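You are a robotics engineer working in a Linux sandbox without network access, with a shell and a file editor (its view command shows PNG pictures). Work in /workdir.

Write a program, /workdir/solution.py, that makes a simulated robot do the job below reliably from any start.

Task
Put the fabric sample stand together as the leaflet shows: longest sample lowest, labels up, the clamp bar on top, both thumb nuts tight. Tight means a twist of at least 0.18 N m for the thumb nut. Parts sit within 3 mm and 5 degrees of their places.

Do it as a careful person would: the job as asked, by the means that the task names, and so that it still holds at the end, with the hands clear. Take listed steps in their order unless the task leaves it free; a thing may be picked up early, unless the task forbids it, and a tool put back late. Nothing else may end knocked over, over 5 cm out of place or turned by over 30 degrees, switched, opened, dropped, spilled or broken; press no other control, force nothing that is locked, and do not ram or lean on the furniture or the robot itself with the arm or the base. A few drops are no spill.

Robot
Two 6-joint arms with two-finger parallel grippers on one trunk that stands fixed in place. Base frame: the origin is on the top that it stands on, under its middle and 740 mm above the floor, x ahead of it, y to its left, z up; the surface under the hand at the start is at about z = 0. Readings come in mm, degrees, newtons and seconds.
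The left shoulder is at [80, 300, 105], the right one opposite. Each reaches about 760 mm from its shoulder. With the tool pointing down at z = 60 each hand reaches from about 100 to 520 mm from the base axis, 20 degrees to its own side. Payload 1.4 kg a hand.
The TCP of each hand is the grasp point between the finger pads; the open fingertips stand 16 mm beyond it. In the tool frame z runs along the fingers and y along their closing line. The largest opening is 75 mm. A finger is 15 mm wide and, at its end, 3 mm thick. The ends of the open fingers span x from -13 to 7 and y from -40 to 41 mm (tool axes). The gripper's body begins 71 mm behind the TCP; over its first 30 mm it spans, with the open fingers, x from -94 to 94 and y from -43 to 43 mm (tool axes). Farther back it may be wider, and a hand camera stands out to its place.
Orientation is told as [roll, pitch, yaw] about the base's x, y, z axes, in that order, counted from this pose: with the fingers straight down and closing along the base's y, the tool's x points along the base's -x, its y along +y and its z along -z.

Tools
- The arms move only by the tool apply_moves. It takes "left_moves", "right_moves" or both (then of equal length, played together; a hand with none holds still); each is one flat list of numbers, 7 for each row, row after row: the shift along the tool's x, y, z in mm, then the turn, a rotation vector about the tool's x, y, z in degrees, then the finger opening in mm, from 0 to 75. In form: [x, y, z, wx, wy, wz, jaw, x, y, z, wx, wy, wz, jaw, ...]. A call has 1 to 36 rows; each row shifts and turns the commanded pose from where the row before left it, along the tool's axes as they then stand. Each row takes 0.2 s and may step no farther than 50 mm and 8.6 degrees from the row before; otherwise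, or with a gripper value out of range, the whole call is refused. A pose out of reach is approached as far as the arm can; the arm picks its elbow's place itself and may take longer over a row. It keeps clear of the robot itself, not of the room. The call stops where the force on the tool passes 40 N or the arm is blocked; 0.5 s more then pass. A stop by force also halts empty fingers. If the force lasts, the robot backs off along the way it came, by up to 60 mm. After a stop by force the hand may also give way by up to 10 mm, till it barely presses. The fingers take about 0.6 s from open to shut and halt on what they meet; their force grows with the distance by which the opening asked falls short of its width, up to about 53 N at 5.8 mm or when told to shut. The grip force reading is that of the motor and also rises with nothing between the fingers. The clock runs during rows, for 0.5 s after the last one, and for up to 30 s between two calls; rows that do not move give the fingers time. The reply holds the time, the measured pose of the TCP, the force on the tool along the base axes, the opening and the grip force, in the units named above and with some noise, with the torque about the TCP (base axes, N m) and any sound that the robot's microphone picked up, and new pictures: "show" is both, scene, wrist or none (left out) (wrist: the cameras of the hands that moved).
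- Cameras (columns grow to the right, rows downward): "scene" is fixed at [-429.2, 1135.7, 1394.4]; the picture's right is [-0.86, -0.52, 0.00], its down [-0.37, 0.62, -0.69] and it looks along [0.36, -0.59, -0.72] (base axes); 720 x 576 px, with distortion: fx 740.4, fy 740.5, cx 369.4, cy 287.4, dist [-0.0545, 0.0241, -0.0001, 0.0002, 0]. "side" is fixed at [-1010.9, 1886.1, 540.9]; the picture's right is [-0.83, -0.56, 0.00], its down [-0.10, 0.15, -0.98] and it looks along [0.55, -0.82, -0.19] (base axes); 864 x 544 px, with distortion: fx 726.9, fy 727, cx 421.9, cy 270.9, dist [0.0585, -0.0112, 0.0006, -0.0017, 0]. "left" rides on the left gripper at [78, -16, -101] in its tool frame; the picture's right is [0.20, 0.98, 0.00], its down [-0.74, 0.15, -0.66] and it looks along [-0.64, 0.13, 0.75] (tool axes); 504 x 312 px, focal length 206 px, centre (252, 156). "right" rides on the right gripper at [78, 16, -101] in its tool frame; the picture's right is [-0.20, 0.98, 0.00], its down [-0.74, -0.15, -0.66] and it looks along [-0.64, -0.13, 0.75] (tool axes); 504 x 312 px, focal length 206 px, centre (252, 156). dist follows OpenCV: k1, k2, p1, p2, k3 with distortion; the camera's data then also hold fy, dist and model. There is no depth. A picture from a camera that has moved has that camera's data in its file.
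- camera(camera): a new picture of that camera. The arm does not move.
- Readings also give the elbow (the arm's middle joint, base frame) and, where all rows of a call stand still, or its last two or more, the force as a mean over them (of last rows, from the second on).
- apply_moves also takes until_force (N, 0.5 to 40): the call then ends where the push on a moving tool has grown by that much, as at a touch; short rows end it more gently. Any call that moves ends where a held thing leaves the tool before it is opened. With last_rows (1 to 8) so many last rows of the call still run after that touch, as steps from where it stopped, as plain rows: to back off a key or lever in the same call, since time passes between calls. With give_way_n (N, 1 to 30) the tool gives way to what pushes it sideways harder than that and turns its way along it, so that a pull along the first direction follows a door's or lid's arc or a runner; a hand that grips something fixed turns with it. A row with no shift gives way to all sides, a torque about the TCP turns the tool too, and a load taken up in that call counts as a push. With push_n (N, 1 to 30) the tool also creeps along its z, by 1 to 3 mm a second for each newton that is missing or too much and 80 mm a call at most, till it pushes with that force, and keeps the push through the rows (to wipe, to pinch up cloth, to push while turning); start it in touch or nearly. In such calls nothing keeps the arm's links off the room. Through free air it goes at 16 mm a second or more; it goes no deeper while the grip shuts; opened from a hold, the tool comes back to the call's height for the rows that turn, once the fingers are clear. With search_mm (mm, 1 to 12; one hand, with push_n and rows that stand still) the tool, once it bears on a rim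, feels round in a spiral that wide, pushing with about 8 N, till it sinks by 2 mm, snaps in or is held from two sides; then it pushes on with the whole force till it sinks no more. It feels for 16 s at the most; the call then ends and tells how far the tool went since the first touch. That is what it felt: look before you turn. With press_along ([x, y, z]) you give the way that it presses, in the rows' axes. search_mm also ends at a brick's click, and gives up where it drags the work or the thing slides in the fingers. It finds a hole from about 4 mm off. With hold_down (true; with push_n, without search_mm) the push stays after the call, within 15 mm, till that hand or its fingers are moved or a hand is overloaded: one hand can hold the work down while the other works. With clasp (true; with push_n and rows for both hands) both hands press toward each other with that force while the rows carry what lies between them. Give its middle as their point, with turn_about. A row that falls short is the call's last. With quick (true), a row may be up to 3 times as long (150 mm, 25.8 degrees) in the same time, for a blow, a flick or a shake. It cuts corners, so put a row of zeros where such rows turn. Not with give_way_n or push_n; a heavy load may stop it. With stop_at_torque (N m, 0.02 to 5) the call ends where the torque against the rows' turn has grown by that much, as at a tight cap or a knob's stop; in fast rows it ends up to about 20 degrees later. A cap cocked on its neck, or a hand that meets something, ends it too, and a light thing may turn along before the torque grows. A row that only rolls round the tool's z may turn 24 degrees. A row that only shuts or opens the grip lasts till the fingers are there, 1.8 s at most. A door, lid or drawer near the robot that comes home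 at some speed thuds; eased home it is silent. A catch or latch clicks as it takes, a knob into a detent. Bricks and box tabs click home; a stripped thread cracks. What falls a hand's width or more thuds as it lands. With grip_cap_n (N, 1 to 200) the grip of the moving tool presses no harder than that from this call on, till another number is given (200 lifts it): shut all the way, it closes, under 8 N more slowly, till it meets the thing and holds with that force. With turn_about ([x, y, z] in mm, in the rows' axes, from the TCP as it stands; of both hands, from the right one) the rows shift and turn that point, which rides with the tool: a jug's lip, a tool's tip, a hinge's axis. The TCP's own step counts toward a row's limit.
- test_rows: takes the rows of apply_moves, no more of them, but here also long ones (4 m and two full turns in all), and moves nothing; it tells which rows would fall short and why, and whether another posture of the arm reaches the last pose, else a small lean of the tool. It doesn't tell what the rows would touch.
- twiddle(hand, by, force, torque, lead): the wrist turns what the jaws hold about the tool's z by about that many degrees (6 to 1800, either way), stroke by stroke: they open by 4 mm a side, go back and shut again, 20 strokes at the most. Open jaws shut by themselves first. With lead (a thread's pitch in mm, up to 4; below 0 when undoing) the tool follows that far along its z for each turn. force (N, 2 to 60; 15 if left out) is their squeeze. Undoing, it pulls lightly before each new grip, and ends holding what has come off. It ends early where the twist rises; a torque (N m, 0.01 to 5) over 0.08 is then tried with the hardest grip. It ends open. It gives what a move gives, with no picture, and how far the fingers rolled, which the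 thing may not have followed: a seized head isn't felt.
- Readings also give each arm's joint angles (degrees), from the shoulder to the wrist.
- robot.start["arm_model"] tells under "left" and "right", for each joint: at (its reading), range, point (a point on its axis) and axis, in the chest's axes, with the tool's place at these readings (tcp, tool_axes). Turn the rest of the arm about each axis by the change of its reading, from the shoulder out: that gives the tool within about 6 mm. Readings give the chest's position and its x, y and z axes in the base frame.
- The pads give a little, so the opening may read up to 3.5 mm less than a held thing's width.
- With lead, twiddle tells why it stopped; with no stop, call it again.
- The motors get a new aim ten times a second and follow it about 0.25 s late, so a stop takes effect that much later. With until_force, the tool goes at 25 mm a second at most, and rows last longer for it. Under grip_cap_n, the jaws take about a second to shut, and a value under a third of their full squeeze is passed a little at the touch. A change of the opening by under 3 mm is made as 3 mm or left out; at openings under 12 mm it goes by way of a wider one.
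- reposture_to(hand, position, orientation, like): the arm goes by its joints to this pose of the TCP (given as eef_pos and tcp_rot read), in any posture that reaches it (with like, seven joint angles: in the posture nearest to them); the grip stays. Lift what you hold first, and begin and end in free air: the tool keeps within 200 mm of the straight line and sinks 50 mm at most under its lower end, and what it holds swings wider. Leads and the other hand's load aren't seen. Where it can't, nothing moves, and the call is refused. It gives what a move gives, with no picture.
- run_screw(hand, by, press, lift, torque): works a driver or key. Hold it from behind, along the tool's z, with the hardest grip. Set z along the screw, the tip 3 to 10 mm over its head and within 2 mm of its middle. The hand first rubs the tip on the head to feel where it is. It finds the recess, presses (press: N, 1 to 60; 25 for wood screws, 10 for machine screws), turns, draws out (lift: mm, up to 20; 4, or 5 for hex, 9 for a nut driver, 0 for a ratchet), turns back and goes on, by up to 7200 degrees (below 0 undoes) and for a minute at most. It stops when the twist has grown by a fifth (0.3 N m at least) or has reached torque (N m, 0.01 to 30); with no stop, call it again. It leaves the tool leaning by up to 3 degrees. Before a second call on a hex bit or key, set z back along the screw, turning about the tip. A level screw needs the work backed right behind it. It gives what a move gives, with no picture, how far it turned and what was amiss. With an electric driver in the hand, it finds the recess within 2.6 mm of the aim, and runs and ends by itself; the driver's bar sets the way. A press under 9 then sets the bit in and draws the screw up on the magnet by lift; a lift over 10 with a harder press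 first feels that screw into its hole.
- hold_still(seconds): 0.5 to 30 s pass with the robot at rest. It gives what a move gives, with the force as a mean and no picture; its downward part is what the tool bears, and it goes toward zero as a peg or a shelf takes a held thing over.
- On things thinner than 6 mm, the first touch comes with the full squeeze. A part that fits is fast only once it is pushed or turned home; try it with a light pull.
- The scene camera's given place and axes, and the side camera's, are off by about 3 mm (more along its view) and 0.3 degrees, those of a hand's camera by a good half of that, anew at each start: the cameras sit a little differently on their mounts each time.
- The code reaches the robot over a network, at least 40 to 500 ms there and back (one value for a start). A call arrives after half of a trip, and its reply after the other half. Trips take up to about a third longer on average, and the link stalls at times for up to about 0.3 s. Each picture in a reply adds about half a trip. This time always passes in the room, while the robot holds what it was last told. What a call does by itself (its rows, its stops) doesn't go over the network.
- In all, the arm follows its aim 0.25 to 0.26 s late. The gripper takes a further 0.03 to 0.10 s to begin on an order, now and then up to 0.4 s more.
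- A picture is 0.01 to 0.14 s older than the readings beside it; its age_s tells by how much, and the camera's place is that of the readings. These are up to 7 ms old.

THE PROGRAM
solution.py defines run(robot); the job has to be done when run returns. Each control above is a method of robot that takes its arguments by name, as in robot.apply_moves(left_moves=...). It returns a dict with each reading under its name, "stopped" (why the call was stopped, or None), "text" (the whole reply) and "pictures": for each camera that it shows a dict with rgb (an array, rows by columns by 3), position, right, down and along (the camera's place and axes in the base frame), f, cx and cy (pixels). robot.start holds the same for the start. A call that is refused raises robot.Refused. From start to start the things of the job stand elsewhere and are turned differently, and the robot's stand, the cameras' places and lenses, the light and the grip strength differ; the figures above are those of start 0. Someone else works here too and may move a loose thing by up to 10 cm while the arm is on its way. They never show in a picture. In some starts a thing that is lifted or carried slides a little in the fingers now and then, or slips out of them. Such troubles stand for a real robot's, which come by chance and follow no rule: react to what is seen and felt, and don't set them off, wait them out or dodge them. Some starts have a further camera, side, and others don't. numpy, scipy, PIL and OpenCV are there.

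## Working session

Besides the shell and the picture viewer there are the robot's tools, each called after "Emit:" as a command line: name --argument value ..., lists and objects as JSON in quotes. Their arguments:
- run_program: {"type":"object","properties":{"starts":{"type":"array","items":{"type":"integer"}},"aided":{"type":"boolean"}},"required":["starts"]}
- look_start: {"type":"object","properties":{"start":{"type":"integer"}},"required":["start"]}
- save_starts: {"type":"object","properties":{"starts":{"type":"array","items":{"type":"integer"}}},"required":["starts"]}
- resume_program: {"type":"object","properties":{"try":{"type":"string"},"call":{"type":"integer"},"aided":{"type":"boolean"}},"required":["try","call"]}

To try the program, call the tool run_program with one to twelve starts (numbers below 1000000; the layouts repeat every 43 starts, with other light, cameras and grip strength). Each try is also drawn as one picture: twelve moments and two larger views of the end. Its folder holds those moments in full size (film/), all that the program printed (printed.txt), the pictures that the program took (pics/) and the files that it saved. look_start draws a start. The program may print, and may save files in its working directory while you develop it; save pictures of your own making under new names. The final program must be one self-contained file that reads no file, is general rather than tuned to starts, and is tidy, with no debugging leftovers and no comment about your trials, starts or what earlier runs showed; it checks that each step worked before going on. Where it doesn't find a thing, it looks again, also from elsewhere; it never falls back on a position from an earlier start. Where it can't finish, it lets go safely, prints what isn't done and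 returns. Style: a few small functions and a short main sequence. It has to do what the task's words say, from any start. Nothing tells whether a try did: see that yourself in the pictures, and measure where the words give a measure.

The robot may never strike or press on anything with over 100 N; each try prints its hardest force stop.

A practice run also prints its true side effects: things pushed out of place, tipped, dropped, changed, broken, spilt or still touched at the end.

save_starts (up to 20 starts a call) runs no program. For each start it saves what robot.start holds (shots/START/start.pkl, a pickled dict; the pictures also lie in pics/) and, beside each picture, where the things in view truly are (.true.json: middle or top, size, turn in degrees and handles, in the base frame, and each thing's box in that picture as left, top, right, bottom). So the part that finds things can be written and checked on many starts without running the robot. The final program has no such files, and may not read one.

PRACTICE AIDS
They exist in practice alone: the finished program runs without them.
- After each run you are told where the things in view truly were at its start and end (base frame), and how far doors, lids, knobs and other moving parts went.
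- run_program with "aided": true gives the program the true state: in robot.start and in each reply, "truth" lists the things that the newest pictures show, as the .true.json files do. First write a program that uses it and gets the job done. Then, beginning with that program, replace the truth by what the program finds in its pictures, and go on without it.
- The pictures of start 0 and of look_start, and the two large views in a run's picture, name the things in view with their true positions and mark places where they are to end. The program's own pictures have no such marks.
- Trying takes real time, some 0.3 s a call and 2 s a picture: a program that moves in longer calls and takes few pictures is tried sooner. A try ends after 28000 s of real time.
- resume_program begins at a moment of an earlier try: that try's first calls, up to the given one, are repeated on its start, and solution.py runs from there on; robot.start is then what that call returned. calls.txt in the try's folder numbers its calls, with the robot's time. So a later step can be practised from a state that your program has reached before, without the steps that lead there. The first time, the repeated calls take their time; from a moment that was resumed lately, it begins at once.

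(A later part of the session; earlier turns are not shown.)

View /workdir/v/m.png

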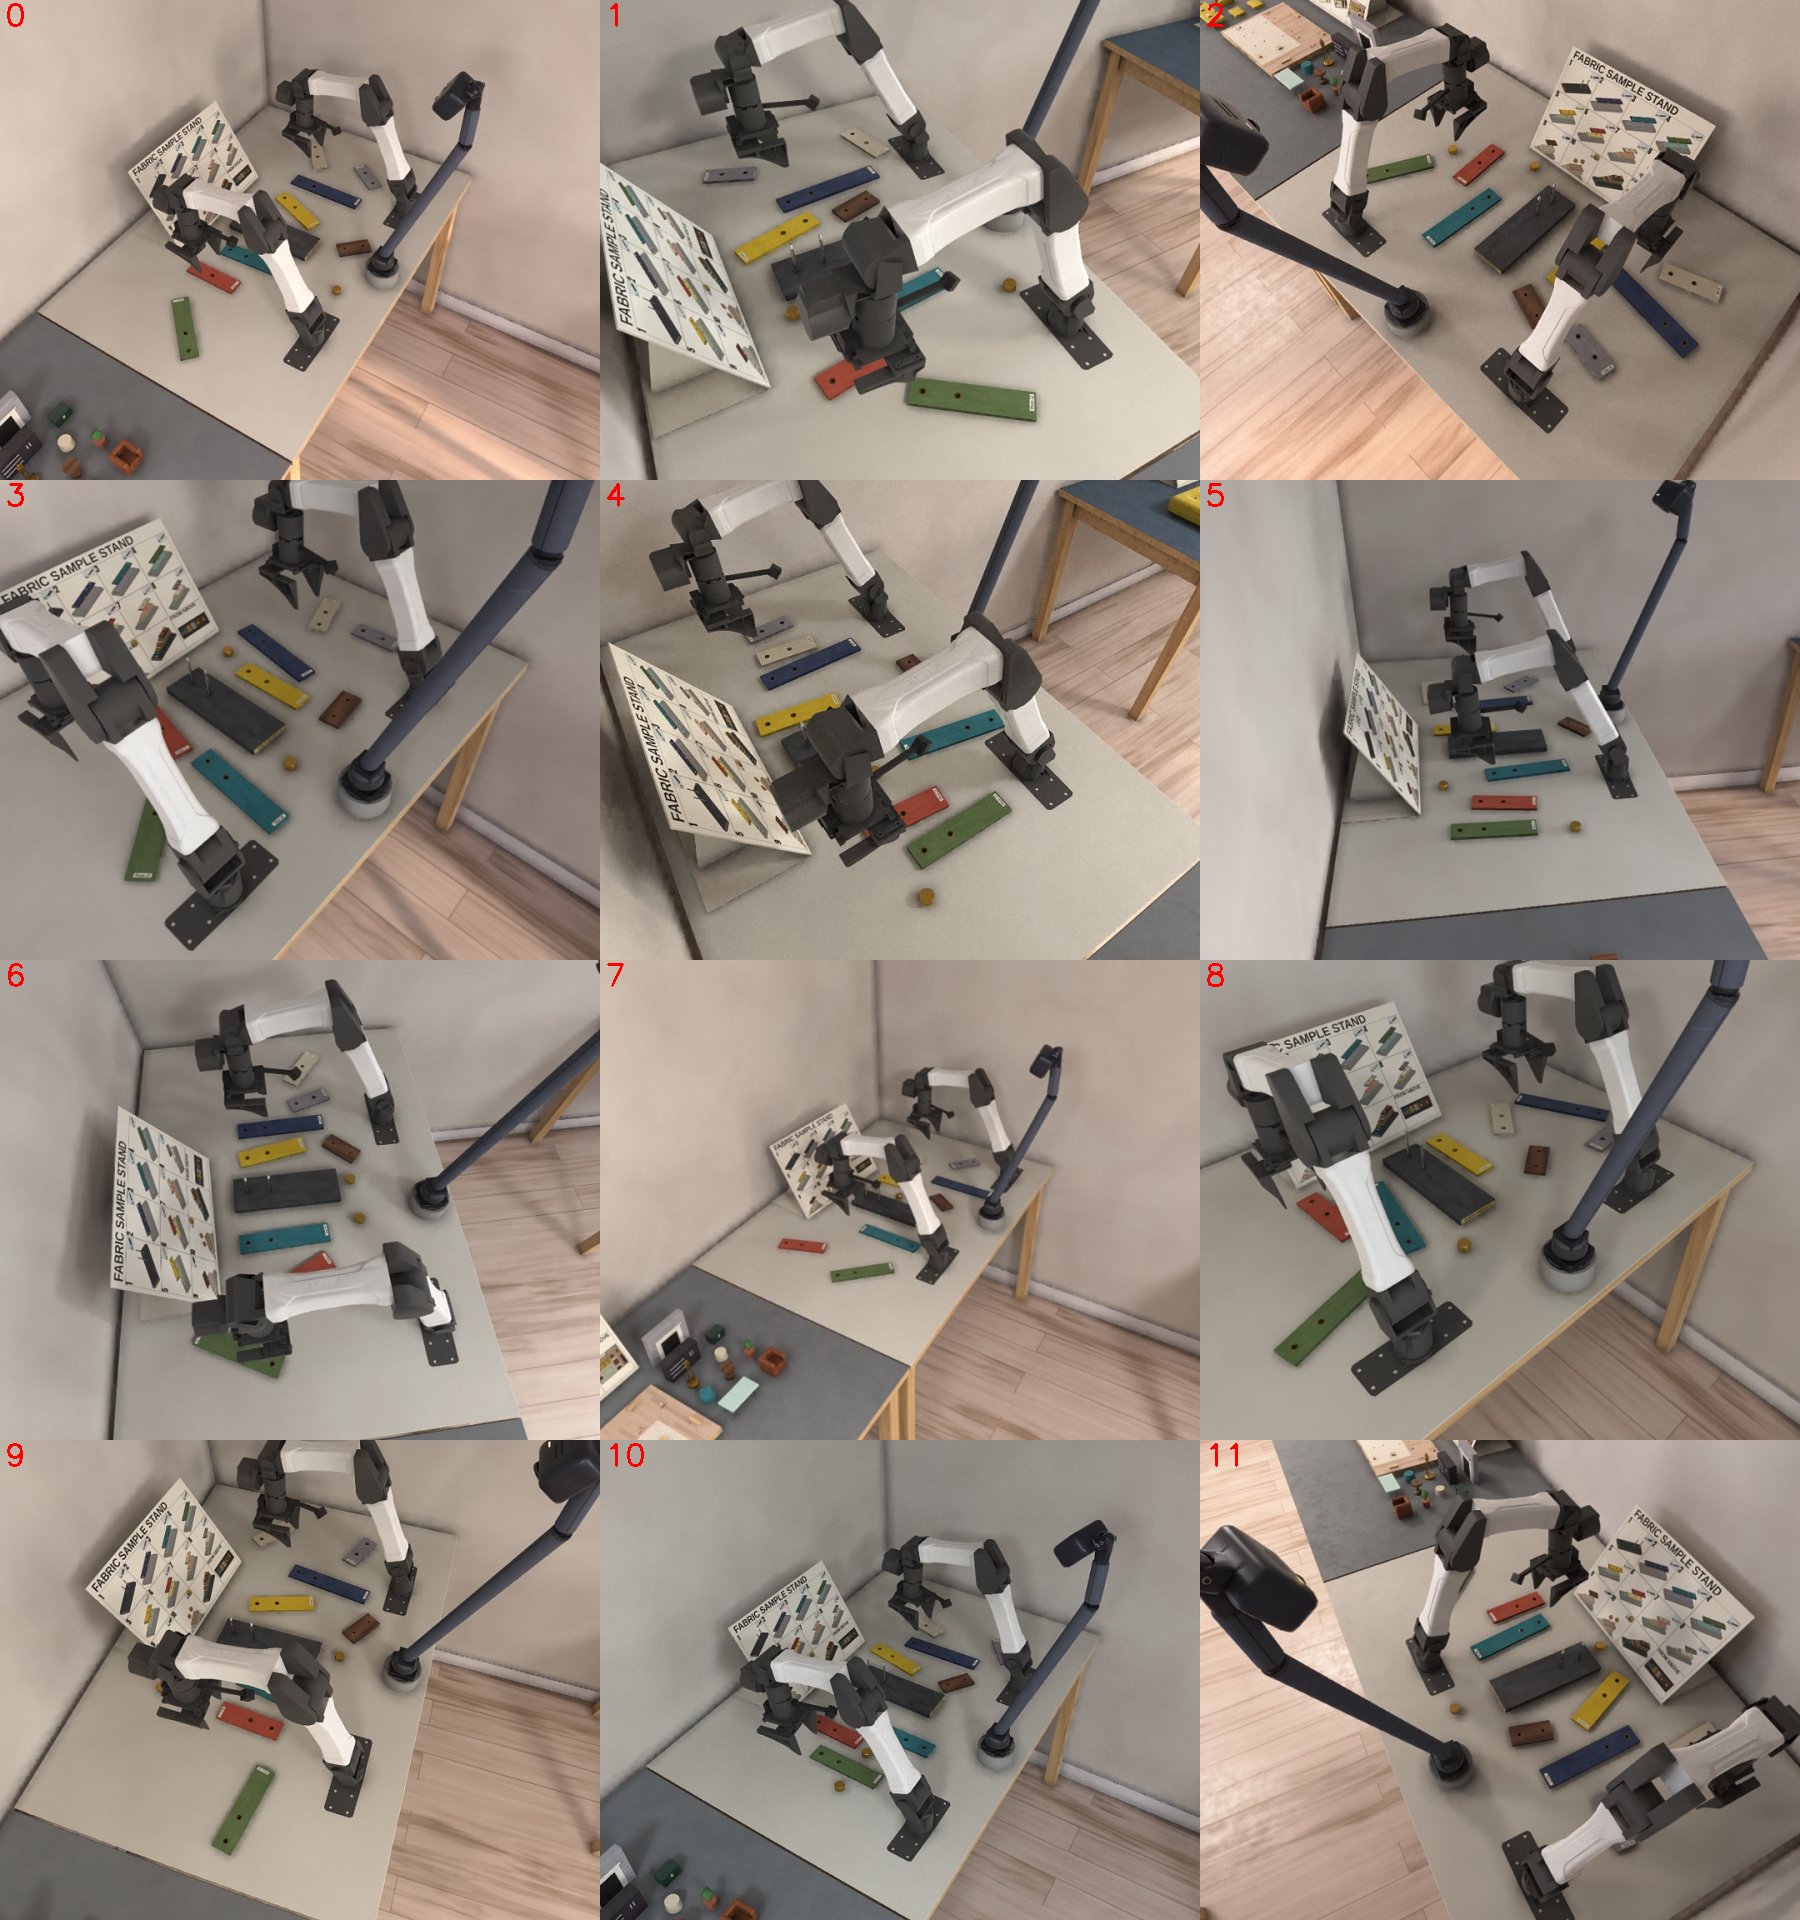

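Emit:
save_starts --starts '[20,21,22,23,24,25,26,27,28,29,30,31,32,33,34,35,36,37,38,39]'

```text
shots/20: start.pkl, pics/000_scene.true.json, pics/000_right.true.json, pics/000_left.true.json, pics/000_side.true.json
shots/21: start.pkl, pics/000_scene.true.json, pics/000_right.true.json, pics/000_left.true.json, pics/000_side.true.json
shots/22: start.pkl, pics/000_scene.true.json, pics/000_right.true.json, pics/000_left.true.json, pics/000_side.true.json
shots/23: start.pkl, pics/000_scene.true.json, pics/000_right.true.json, pics/000_left.true.json, pics/000_side.true.json
shots/24: start.pkl, pics/000_scene.true.json, pics/000_right.true.json, pics/000_left.true.json, pics/000_side.true.json
shots/25: start.pkl, pics/000_scene.true.json, pics/000_right.true.json, pics/000_left.true.json, pics/000_side.true.json
shots/26: start.pkl, pics/000_scene.true.json, pics/000_right.true.json, pics/000_left.true.json, pics/000_side.true.json
shots/27: start.pkl, pics/000_scene.true.json, pics/000_right.true.json, pics/000_left.true.json, pics/000_side.true.json
shots/28: start.pkl, pics/000_scene.true.json, pics/000_right.true.json, pics/000_left.true.json, pics/000_side.true.json
shots/29: start.pkl, pics/000_scene.true.json, pics/000_right.true.json, pics/000_left.true.json, pics/000_side.true.json
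shots/30: start.pkl, pics/000_scene.true.json, pics/000_right.true.json, pics/000_left.true.json, pics/000_side.true.json
shots/31: start.pkl, pics/000_scene.true.json, pics/000_right.true.json, pics/000_left.true.json, pics/000_side.true.json
shots/32: start.pkl, pics/000_scene.true.json, pics/000_right.true.json, pics/000_left.true.json, pics/000_side.true.json
shots/33: start.pkl, pics/000_scene.true.json, pics/000_right.true.json, pics/000_left.true.json, pics/000_side.true.json
shots/34: start.pkl, pics/000_scene.true.json, pics/000_right.true.json, pics/000_left.true.json, pics/000_side.true.json
shots/35: start.pkl, pics/000_scene.true.json, pics/000_right.true.json, pics/000_left.true.json, pics/000_side.true.json
shots/36: start.pkl, pics/000_scene.true.json, pics/000_right.true.json, pics/000_left.true.json, pics/000_side.true.json
shots/37: start.pkl, pics/000_scene.true.json, pics/000_right.true.json, pics/000_left.true.json, pics/000_side.true.json
shots/38: start.pkl, pics/000_scene.true.json, pics/000_right.true.json, pics/000_left.true.json, pics/000_side.true.json
shots/39: start.pkl, pics/000_scene.true.json, pics/000_right.true.json, pics/000_left.true.json, pics/000_side.true.json
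```

Emit:
save_starts --starts '[40,41,42,43,44,45,57,61,86,104]'

```text
shots/40: start.pkl, pics/000_scene.true.json, pics/000_right.true.json, pics/000_left.true.json, pics/000_side.true.json
shots/41: start.pkl, pics/000_scene.true.json, pics/000_right.true.json, pics/000_left.true.json, pics/000_side.true.json
shots/42: start.pkl, pics/000_scene.true.json, pics/000_right.true.json, pics/000_left.true.json, pics/000_side.true.json
shots/43: start.pkl, pics/000_scene.true.json, pics/000_right.true.json, pics/000_left.true.json, pics/000_side.true.json
shots/44: start.pkl, pics/000_scene.true.json, pics/000_right.true.json, pics/000_left.true.json, pics/000_side.true.json
shots/45: start.pkl, pics/000_scene.true.json, pics/000_right.true.json, pics/000_left.true.json, pics/000_side.true.json
shots/57: start.pkl, pics/000_scene.true.json, pics/000_right.true.json, pics/000_left.true.json, pics/000_side.true.json
shots/61: start.pkl, pics/000_scene.true.json, pics/000_right.true.json, pics/000_left.true.json, pics/000_side.true.json
shots/86: start.pkl, pics/000_scene.true.json, pics/000_right.true.json, pics/000_left.true.json, pics/000_side.true.json
shots/104: start.pkl, pics/000_scene.true.json, pics/000_right.true.json, pics/000_left.true.json, pics/000_side.true.json
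```

```bash
cd /workdir; mkdir -p t; cat > t/plan.py <<'E'
import json,glob,pickle,cv2,os
import numpy as np
def things(s):
    T={}
    for f in glob.glob(f'shots/{s}/pics/*.true.json'):
        for th in json.load(open(f))['things']:
            T[(th['name'],tuple(th['centre']))]=th
    return list(T.values())
COL={250:(120,50,30),229:(150,130,0),208:(40,140,60),187:(0,200,230),166:(40,40,210),145:(170,200,210),124:(140,140,140),102:(30,60,110)}
def draw(s):
    k=0.2
    im=np.full((220,320,3),255,np.uint8)
    P=lambda x,y:(int(160-y*k),int(200-x*k))
    for y in(300,-300):
        cv2.circle(im,P(60,y),8,(0,0,0),-1); cv2.circle(im,P(60,y),int(550*k),(200,200,200),1)
    for th in things(s):
        c=th['centre'];sz=th['size'];a=np.radians(th['yaw'])
        ex=np.array([np.cos(a),np.sin(a)]);ey=np.array([-ex[1],ex[0]])
        pts=[P(*(np.array(c[:2])+ex*sz[0]/2*i+ey*sz[1]/2*j)) for i,j in((1,1),(1,-1),(-1,-1),(-1,1))]
        col=COL.get(int(sz[1]),(0,0,0))
        if 'nut' in th['name']: col=(0,140,255)
        if 'leaf' in th['name'] or 'model' in th['name']: cv2.polylines(im,[np.array(pts)],True,(255,0,255))
        else: cv2.fillPoly(im,[np.array(pts)],col)
        if int(sz[1]) in COL or 'foot' in th['name']:
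            cv2.circle(im,P(*(np.array(c[:2])+ey*(sz[1]/2-15))),2,(255,255,255),-1)
    cv2.putText(im,str(s),(3,18),0,0.6,(0,0,0),2)
    cv2.rectangle(im,(0,0),(319,219),(0,0,0))
    return im
if __name__=='__main__':
    S=list(range(46))+[57,61]
    ims=[draw(s) for s in S]
    cv2.imwrite('v/m.png',np.vstack([np.hstack(ims[i*6:i*6+6]) for i in range(8)]))
    for s in S+[86,104]:
        d=pickle.load(open(f'shots/{s}/start.pkl','rb'))
        f=[t for t in things(s) if 'foot' in t['name']]
        l=[t for t in things(s) if 'leaf' in t['name']]
        print(s,len(d['pictures']),d['pictures']['scene']['position'],d['pictures']['scene']['f'],d['left_eef_pos'],d['right_eef_pos'],f and (f[0]['centre'],f[0]['yaw']), l and (l[0]['centre'],l[0]['yaw']),len([t for t in things(s) if 'model' not in t['name']]), [t['name'] for t in things(s) if t['tilt']])
E
python3 t/plan.py
```

```text
0 4 [-429.2 1135.7 1394.4] 740.4 [398.0, 294.5, 127.5] [397.7, -294.2, 125.6] ([365.0, 20.0, 49.0], -90.0) ([662.0, 22.0, 133.0], -90.0) 12 []
1 4 [589.5 713.5 803.6] 642.9 [397.0, 294.4, 116.7] [398.8, -294.5, 124.7] ([365.0, -30.0, 49.0], -90.0) ([686.0, -22.0, 133.0], -89.0) 12 []
2 4 [-166.2 -467.5  999.5] 564.7 [397.3, 294.0, 116.8] [398.4, -294.5, 124.8] ([365.0, -30.0, 49.0], -90.0) ([678.0, -54.0, 133.0], -91.0) 12 []
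3 4 [-270.9  463.8  773.6] 591.4 [397.6, 293.5, 114.0] [397.6, -293.8, 125.1] ([365.0, 20.0, 49.0], -90.0) ([674.0, 47.0, 133.0], -87.0) 12 []
4 4 [565.  617.7 804.7] 569.1 [398.0, 293.8, 126.8] [397.5, -294.3, 125.4] ([315.0, 20.0, 49.0], -90.0) ([605.0, 20.0, 133.0], -91.0) 12 []
5 4 [ 518.7 1598.  1017.9] 740.4 [398.0, 293.7, 108.5] [397.9, -294.2, 124.7] ([365.0, 120.0, 49.0], -90.0) ([687.0, 193.0, 133.0], -89.0) 12 []
6 4 [372.1 460.4 976.6] 498.5 [398.2, 294.7, 125.3] [397.4, -294.2, 125.3] ([365.0, -80.0, 49.0], -90.0) ([656.0, 4.0, 133.0], -87.0) 12 []
7 4 [-640.1 1703.5 1382.1] 740.4 [397.5, 294.3, 116.5] [398.1, -293.8, 124.4] ([365.0, 120.0, 49.0], -90.0) ([670.0, 106.0, 133.0], -95.0) 12 []
8 4 [-405.3  536.5  734.3] 639.8 [398.0, 293.5, 113.6] [398.9, -293.9, 123.9] ([365.0, 20.0, 49.0], -90.0) ([667.0, 52.0, 133.0], -86.0) 12 []
9 4 [  56.6  633.6 1034.2] 533.7 [394.2, 294.2, 121.2] [398.1, -294.9, 125.0] ([365.0, 20.0, 49.0], -90.0) ([669.0, -51.0, 133.0], -95.0) 12 []
10 4 [-385.7 1083.1 1250.5] 740.4 [397.9, 296.3, 113.1] [397.9, -294.3, 124.7] ([365.0, -80.0, 49.0], -90.0) ([682.0, -27.0, 133.0], -90.0) 12 []
11 4 [ -45.3 -360.8  954.2] 515.5 [397.4, 294.4, 113.5] [399.0, -294.3, 124.4] ([315.0, 120.0, 49.0], -90.0) ([631.0, 129.0, 133.0], -89.0) 12 []
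12 4 [-259.6  781.1 1150.3] 740.4 [397.6, 294.3, 117.6] [397.7, -294.2, 125.3] ([365.0, 120.0, 49.0], -90.0) ([670.0, 128.0, 133.0], -90.0) 12 []
13 4 [-303.7  476.9  688.5] 551.2 [397.6, 294.7, 117.2] [397.7, -293.8, 124.8] ([365.0, -180.0, 49.0], -90.0) ([663.0, -186.0, 133.0], -87.0) 12 []
14 4 [-201.2 1319.9 1092.6] 740.4 [396.9, 294.1, 111.9] [181.9, -529.3, 124.9] ([365.0, -180.0, 49.0], -90.0) [] 11 []
15 4 [-99.  751.8 633.8] 631.3 [398.5, 294.0, 113.8] [398.1, -293.4, 125.3] ([365.0, 70.0, 49.0], -90.0) ([684.0, 102.0, 133.0], -92.0) 12 []
16 4 [-259.8  703.5 1106.1] 740.4 [397.2, 294.6, 117.6] [397.2, -293.9, 125.1] ([365.0, -180.0, 49.0], -90.0) ([656.0, -250.0, 133.0], -99.0) 12 []
17 4 [-12.4 359.1 987.2] 582.7 [398.0, 293.9, 120.2] [397.3, -294.6, 126.6] ([365.0, -180.0, 49.0], -90.0) ([685.0, -179.0, 133.0], -90.0) 12 []
18 4 [-607.7  150.8 1226.9] 740.4 [305.1, 294.6, 131.3] [397.4, -294.6, 124.6] ([385.0, -152.0, 49.0], -45.0) ([561.0, 125.0, 133.0], -44.0) 12 []
19 4 [-94.2  -0.9 627.8] 374.3 [397.1, 293.7, 116.2] [398.4, -293.6, 124.6] ([365.0, 20.0, 49.0], -90.0) ([679.0, 20.0, 133.0], -90.0) 12 []
20 4 [-752.2 1045.7 1293. ] 740.4 [397.5, 292.9, 126.5] [396.8, -293.8, 125.5] ([365.0, 120.0, 49.0], -90.0) ([686.0, 107.0, 133.0], -90.0) 12 []
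21 4 [ -81.9 -471.6  980.8] 548.6 [398.1, 293.7, 120.5] [398.1, -294.9, 124.7] ([315.0, -30.0, 49.0], -90.0) ([632.0, -4.0, 133.0], -90.0) 12 []
22 4 [659.5 409.5 933.9] 627.0 [397.1, 294.6, 116.7] [398.2, -294.0, 124.2] ([365.0, -180.0, 49.0], -90.0) ([670.0, -216.0, 133.0], -95.0) 12 []
23 4 [-137.4  727.5 1142.2] 740.4 [397.3, 293.4, 108.0] [397.4, -294.0, 124.0] ([365.0, -80.0, 49.0], -90.0) ([681.0, -57.0, 133.0], -89.0) 12 []
24 4 [-362.4  764.3 1541.9] 740.4 [397.4, 293.4, 126.5] [397.6, -294.2, 125.6] ([365.0, -80.0, 49.0], -90.0) ([679.0, -80.0, 133.0], -90.0) 12 []
25 4 [ 26.1 616.7 969.7] 550.4 [397.9, 293.9, 118.2] [397.9, -294.5, 125.7] ([365.0, -30.0, 49.0], -90.0) ([672.0, -116.0, 133.0], -95.0) 12 []
26 4 [-172.2  724.3 1215.8] 740.4 [397.6, 294.0, 118.1] [397.9, -295.2, 124.8] ([365.0, -180.0, 49.0], -90.0) ([682.0, -146.0, 133.0], -89.0) 12 []
27 4 [414.5 749.7 794.8] 544.5 [398.6, 293.8, 110.5] [398.1, -294.8, 124.9] ([365.0, -80.0, 49.0], -90.0) ([661.0, -34.0, 133.0], -89.0) 12 []
28 4 [-188.3 -667.8  896.2] 587.3 [397.8, 293.9, 126.3] [397.8, -294.8, 124.9] ([365.0, -180.0, 49.0], -90.0) ([679.0, -186.0, 133.0], -92.0) 12 []
29 4 [-151.7 1116.9 1051. ] 692.4 [396.9, 294.0, 117.2] [398.1, -294.4, 124.9] ([315.0, 170.0, 49.0], -90.0) ([626.0, 185.0, 133.0], -89.0) 12 []
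30 4 [ 146.8  954.2 1010.9] 740.4 [396.9, 293.8, 123.2] [397.5, -294.6, 125.2] ([365.0, -80.0, 49.0], -90.0) ([677.0, -161.0, 133.0], -90.0) 12 []
31 4 [-35.2 693.3 648.1] 635.5 [397.8, 294.6, 118.6] [397.8, -294.0, 125.3] ([365.0, -80.0, 49.0], -90.0) ([679.0, -80.0, 133.0], -90.0) 12 []
32 4 [632.7 943.2 986.4] 740.4 [396.7, 294.6, 106.8] [398.1, -294.5, 124.9] ([365.0, -30.0, 49.0], -90.0) ([681.0, -38.0, 133.0], -92.0) 12 []
33 4 [-285.5 1194.6 1160.2] 740.4 [396.9, 294.2, 112.9] [398.0, -294.1, 124.2] ([365.0, -80.0, 49.0], -90.0) ([679.0, -80.0, 133.0], -90.0) 12 []
34 4 [-863.6   44.2 1568.7] 740.4 [306.5, 294.6, 120.8] [179.5, -530.5, 124.3] ([385.0, -152.0, 49.0], -45.0) ([586.0, 71.0, 133.0], -42.0) 12 []
35 4 [-401.3  959.6 1017.8] 740.4 [397.6, 294.1, 116.8] [398.2, -294.8, 124.6] ([315.0, 120.0, 49.0], -90.0) ([607.0, 124.0, 133.0], -91.0) 12 []
36 4 [-195.3 1064.7 1435.6] 740.4 [397.7, 293.7, 117.6] [397.0, -294.7, 125.3] ([365.0, 20.0, 49.0], -90.0) ([680.0, 28.0, 133.0], -92.0) 12 []
37 4 [ 621.5 1104.   890.8] 740.4 [397.5, 293.9, 116.9] [398.2, -294.4, 124.9] ([365.0, 20.0, 49.0], -90.0) ([685.0, 10.0, 133.0], -91.0) 12 []
38 4 [258.  653.2 838.9] 526.9 [397.2, 293.9, 117.2] [397.9, -294.7, 124.7] ([365.0, -80.0, 49.0], -90.0) ([679.0, -80.0, 133.0], -90.0) 12 []
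39 4 [-317.4 1122.8  940.3] 740.4 [397.8, 294.7, 116.8] [398.1, -293.9, 124.4] ([365.0, 120.0, 49.0], -90.0) ([681.0, 133.0, 133.0], -92.0) 12 []
40 4 [-315.4 -189.8  995.1] 577.9 [306.0, 294.3, 121.5] [397.5, -294.6, 125.1] ([385.0, -81.0, 49.0], -45.0) ([607.0, 141.0, 133.0], -45.0) 12 []
41 4 [572.3 529.  911.4] 533.0 [398.3, 293.9, 128.6] [398.2, -294.2, 125.3] ([365.0, -80.0, 49.0], -90.0) ([683.0, -101.0, 133.0], -91.0) 12 []
42 4 [-54.1 612.9 930.1] 538.1 [397.3, 293.4, 117.7] [398.1, -294.3, 125.2] ([315.0, 20.0, 49.0], -90.0) ([602.0, -8.0, 133.0], -92.0) 12 []
43 4 [  39.1 1170.7 1535.9] 740.4 [398.1, 294.6, 127.7] [397.8, -294.3, 125.4] ([365.0, 20.0, 49.0], -90.0) ([662.0, 22.0, 133.0], -90.0) 12 []
44 4 [-236.8  758.6 1135.9] 740.4 [397.2, 294.5, 116.7] [398.6, -294.2, 124.8] ([365.0, -30.0, 49.0], -90.0) ([686.0, -22.0, 133.0], -89.0) 12 []
45 4 [-321.8  652.1 1208.7] 740.4 [397.3, 294.0, 116.6] [398.3, -294.8, 124.6] ([365.0, -30.0, 49.0], -90.0) ([678.0, -54.0, 133.0], -91.0) 12 []
57 4 [ 615.6  296.5 1046.1] 594.0 [396.5, 293.8, 111.7] [181.6, -529.4, 124.8] ([365.0, -180.0, 49.0], -90.0) [] 11 []
61 4 [-384.3  209.3  900.5] 647.3 [305.0, 294.5, 131.2] [397.3, -294.6, 124.6] ([385.0, -152.0, 49.0], -45.0) ([561.0, 125.0, 133.0], -44.0) 12 []
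86 4 [163.8 684.7 977.2] 518.8 [398.0, 294.2, 127.9] [397.9, -294.5, 126.0] ([365.0, 20.0, 49.0], -90.0) ([662.0, 22.0, 133.0], -90.0) 12 []
104 4 [-542.4  241.9  687.1] 649.8 [305.0, 294.9, 131.4] [397.5, -294.7, 124.4] ([385.0, -152.0, 49.0], -45.0) ([561.0, 125.0, 133.0], -44.0) 12 []
```

View /workdir/v/m.png

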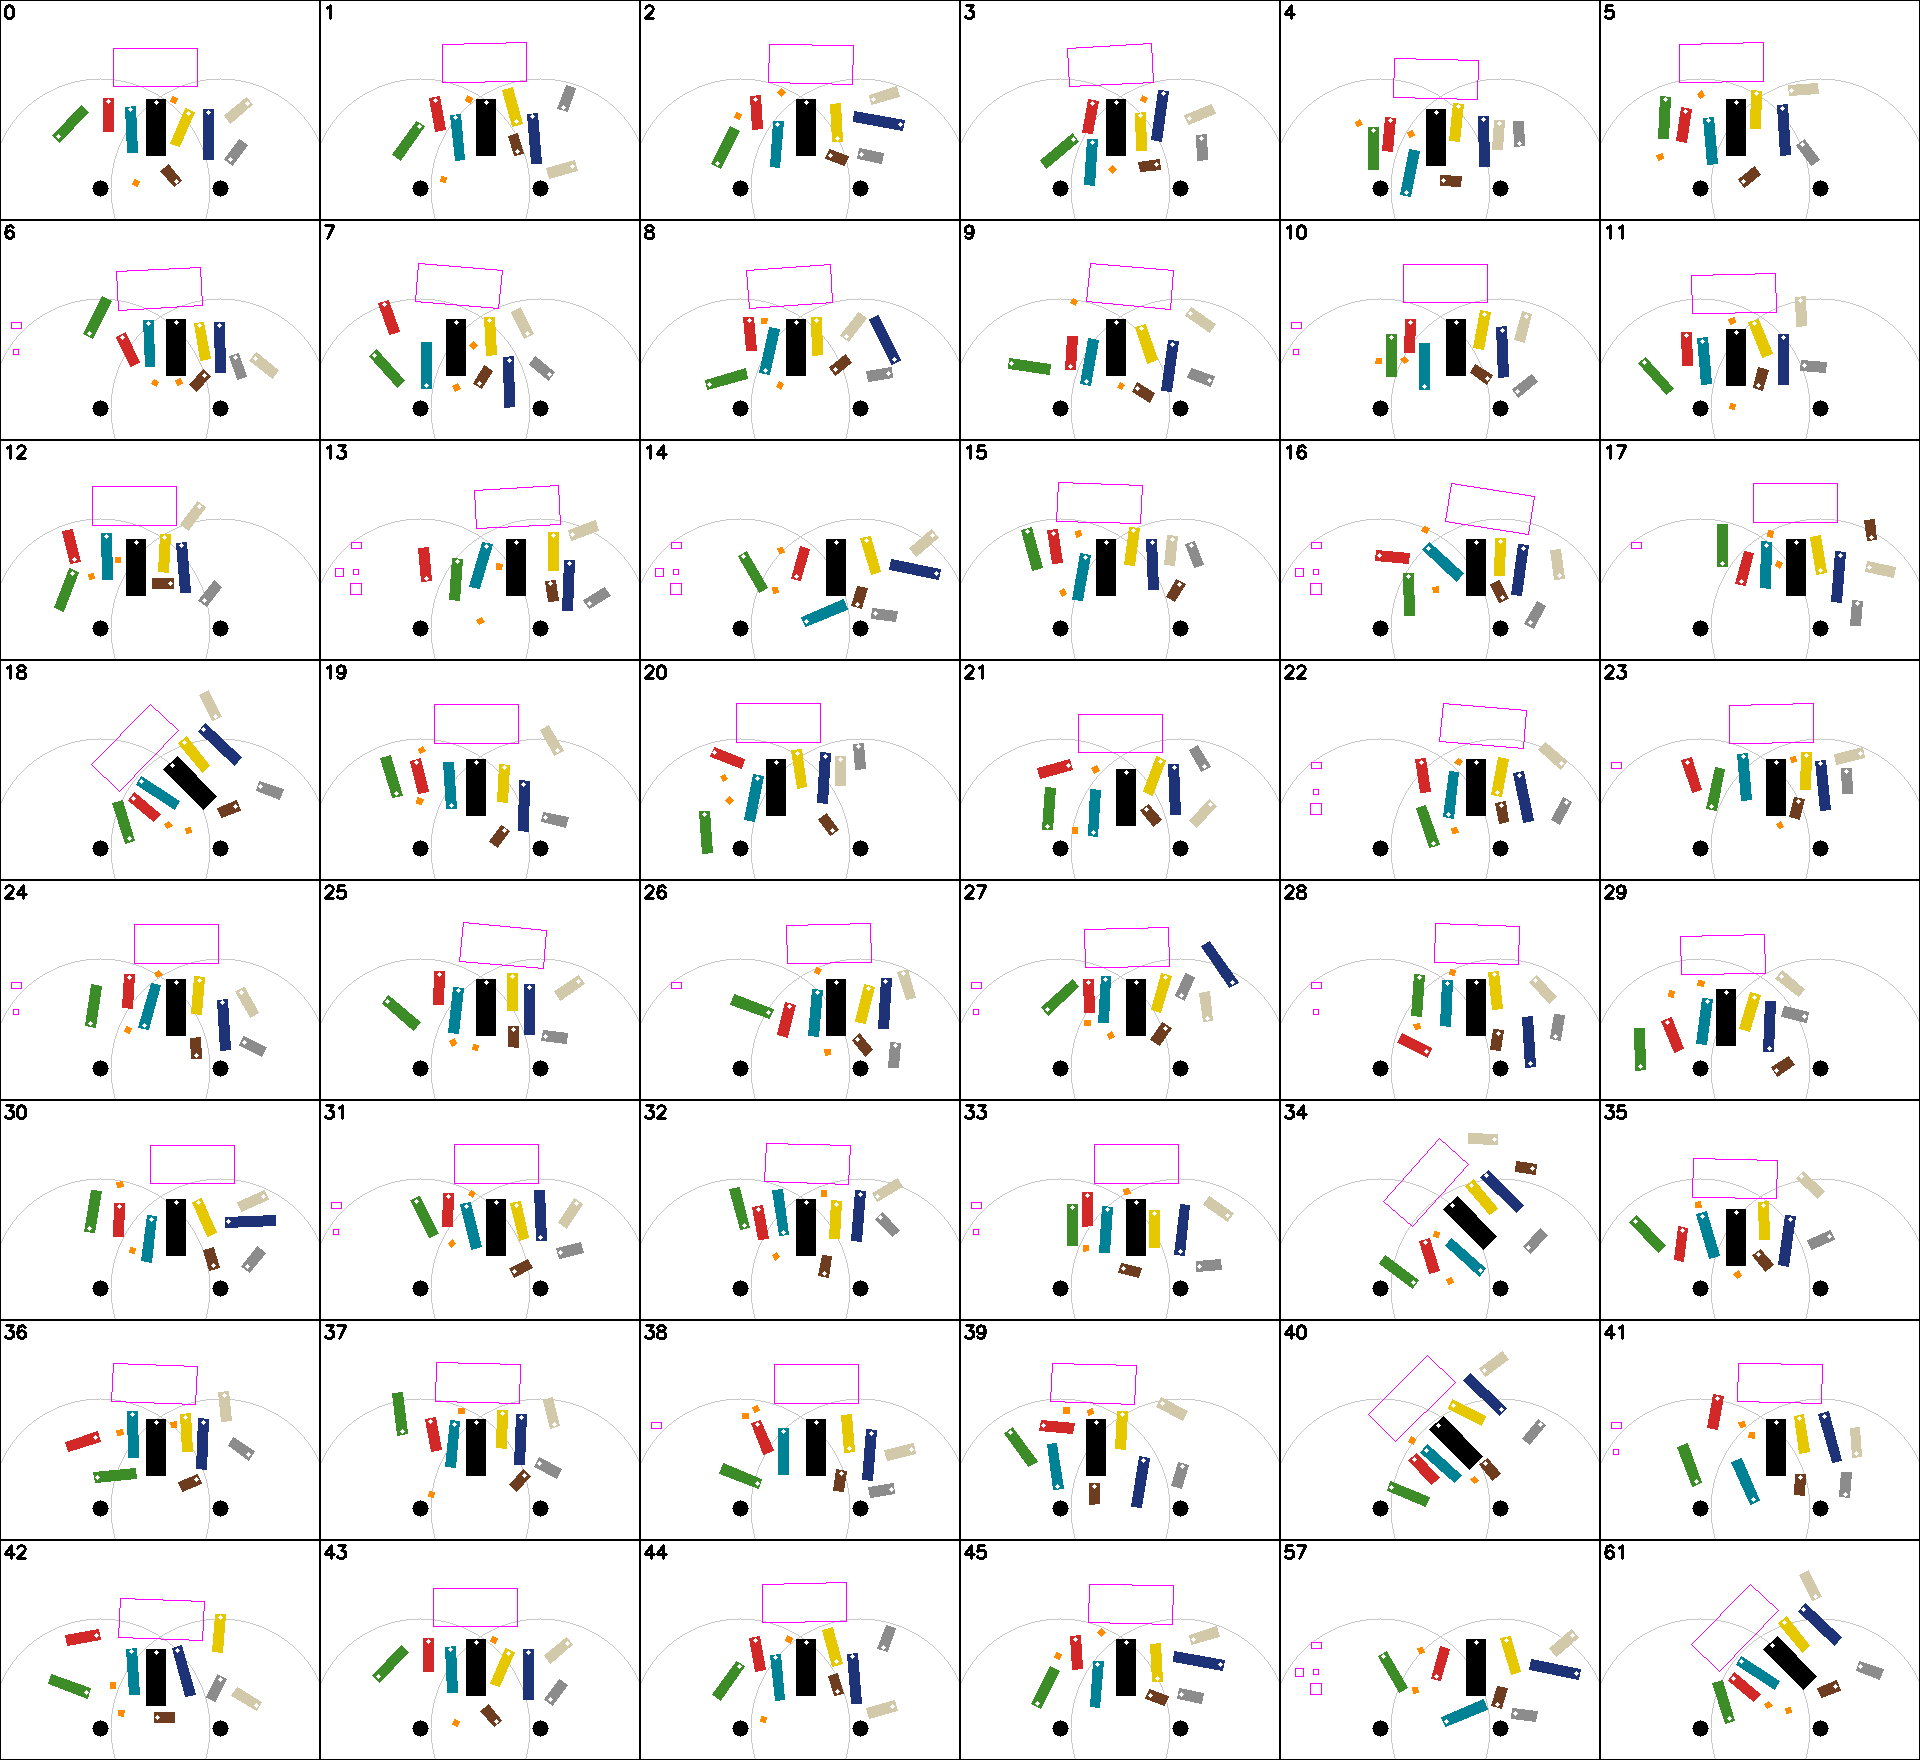

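```bash
cd /workdir; python3 - <<'E'
import pickle,cv2,numpy as np
ims=[]
for s in [14,18,19,34,40,57]:
    d=pickle.load(open(f'shots/{s}/start.pkl','rb'))
    im=d['pictures']['scene']['rgb'].copy()
    cv2.putText(im,str(s),(5,25),0,1,(255,0,0),2)
    ims.append(im)
M=np.vstack([np.hstack(ims[i*2:i*2+2]) for i in range(3)])
cv2.imwrite('v/m.png',M[...,::-1])
E
```

```text
(no output)
```

View /workdir/v/m.png

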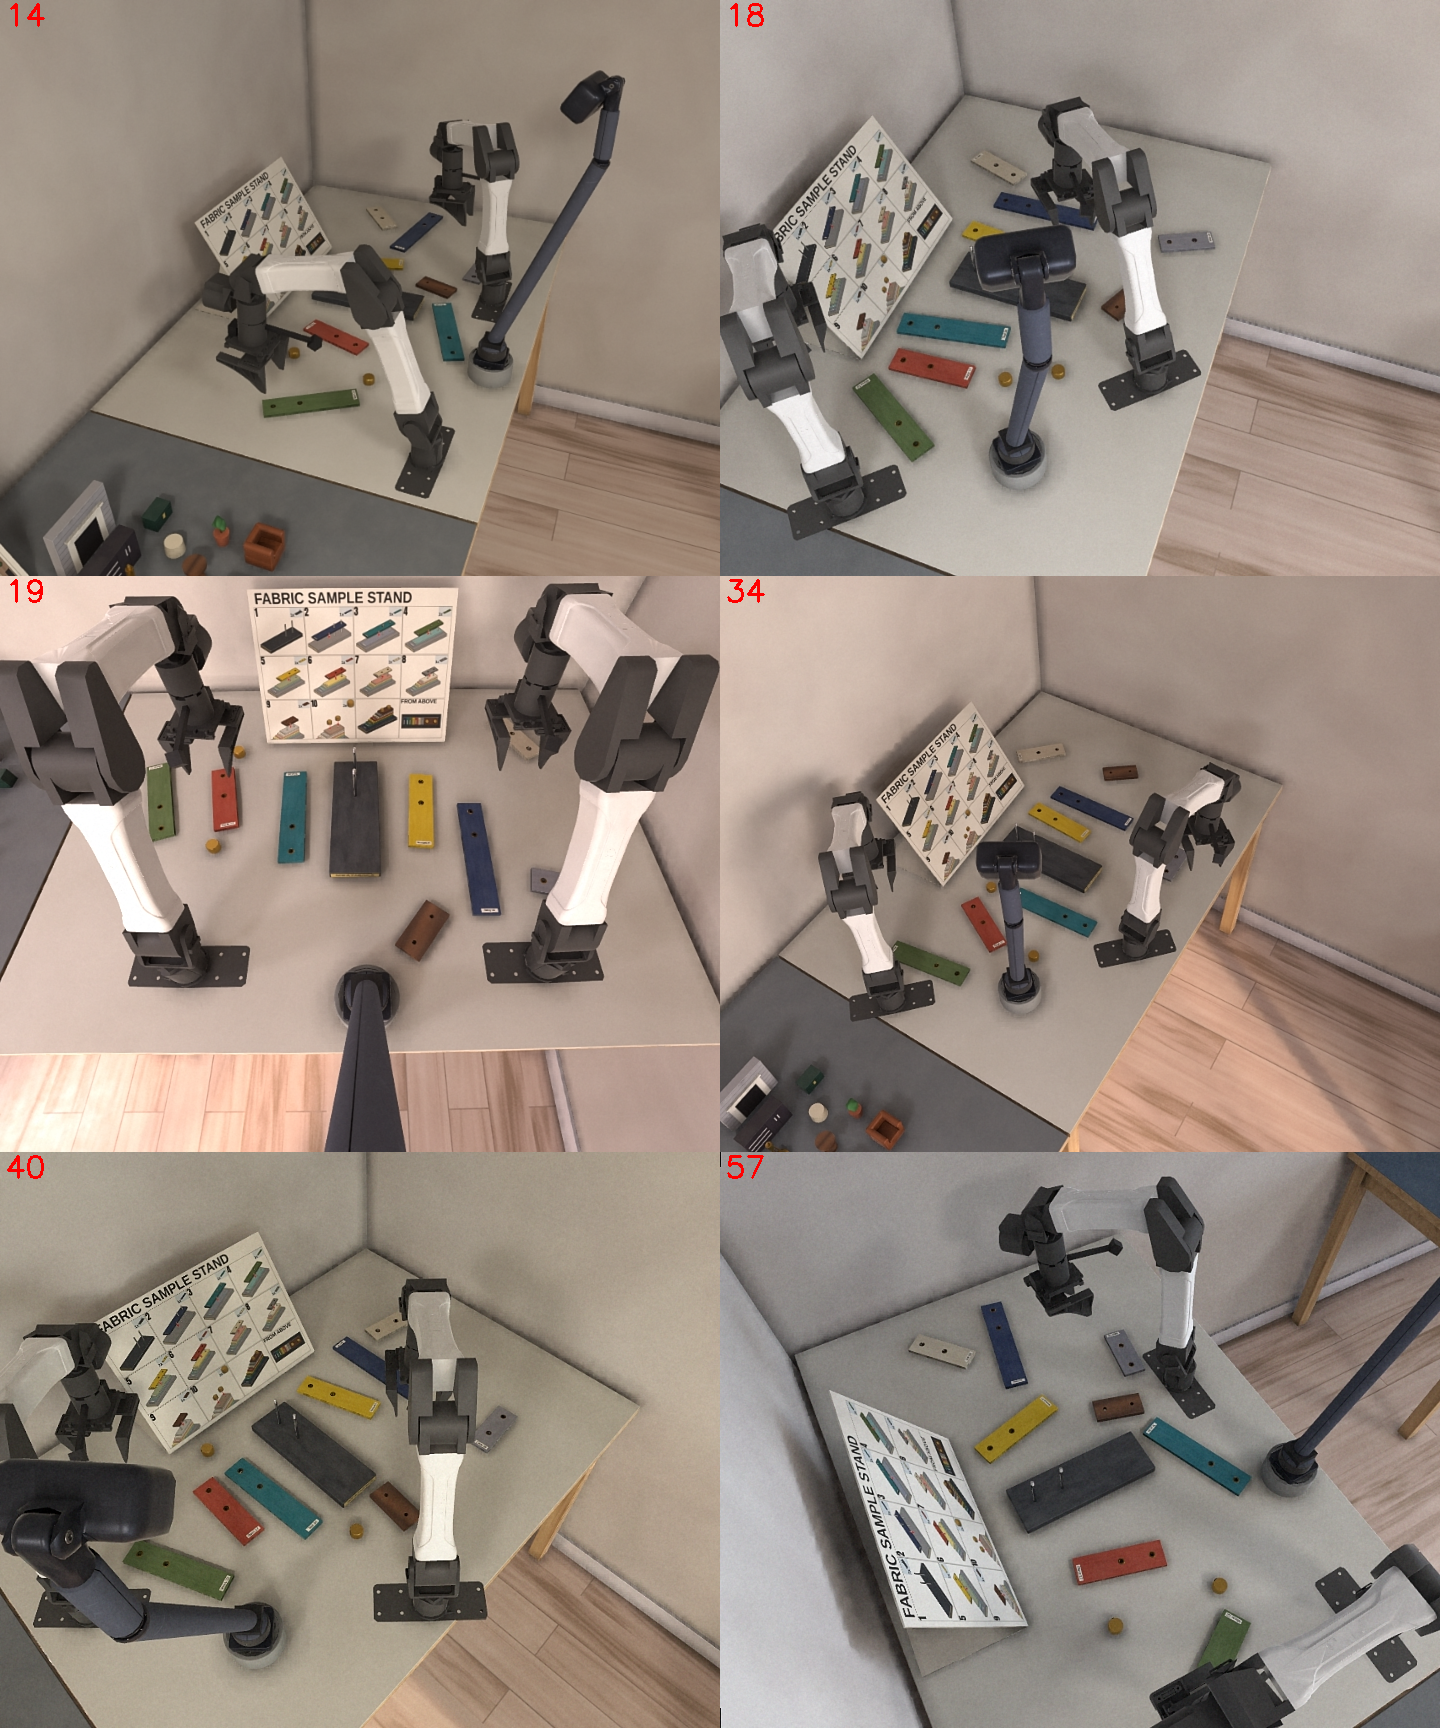

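```bash
cd /workdir; python3 - <<'E'
import pickle,cv2,numpy as np
d=pickle.load(open(f'shots/19/start.pkl','rb'))
a=d['pictures']['scene']['rgb'][0:330,220:520]
d=pickle.load(open(f'shots/31/start.pkl','rb'))
b=d['pictures']['scene']['rgb']
M=np.hstack([cv2.resize(a,None,fx=3,fy=3,interpolation=cv2.INTER_CUBIC),cv2.resize(b[100:430,100:450],None,fx=3,fy=3,interpolation=cv2.INTER_CUBIC)])
cv2.imwrite('v/m.png',M[...,::-1])
E
```

```text
(no output)
```

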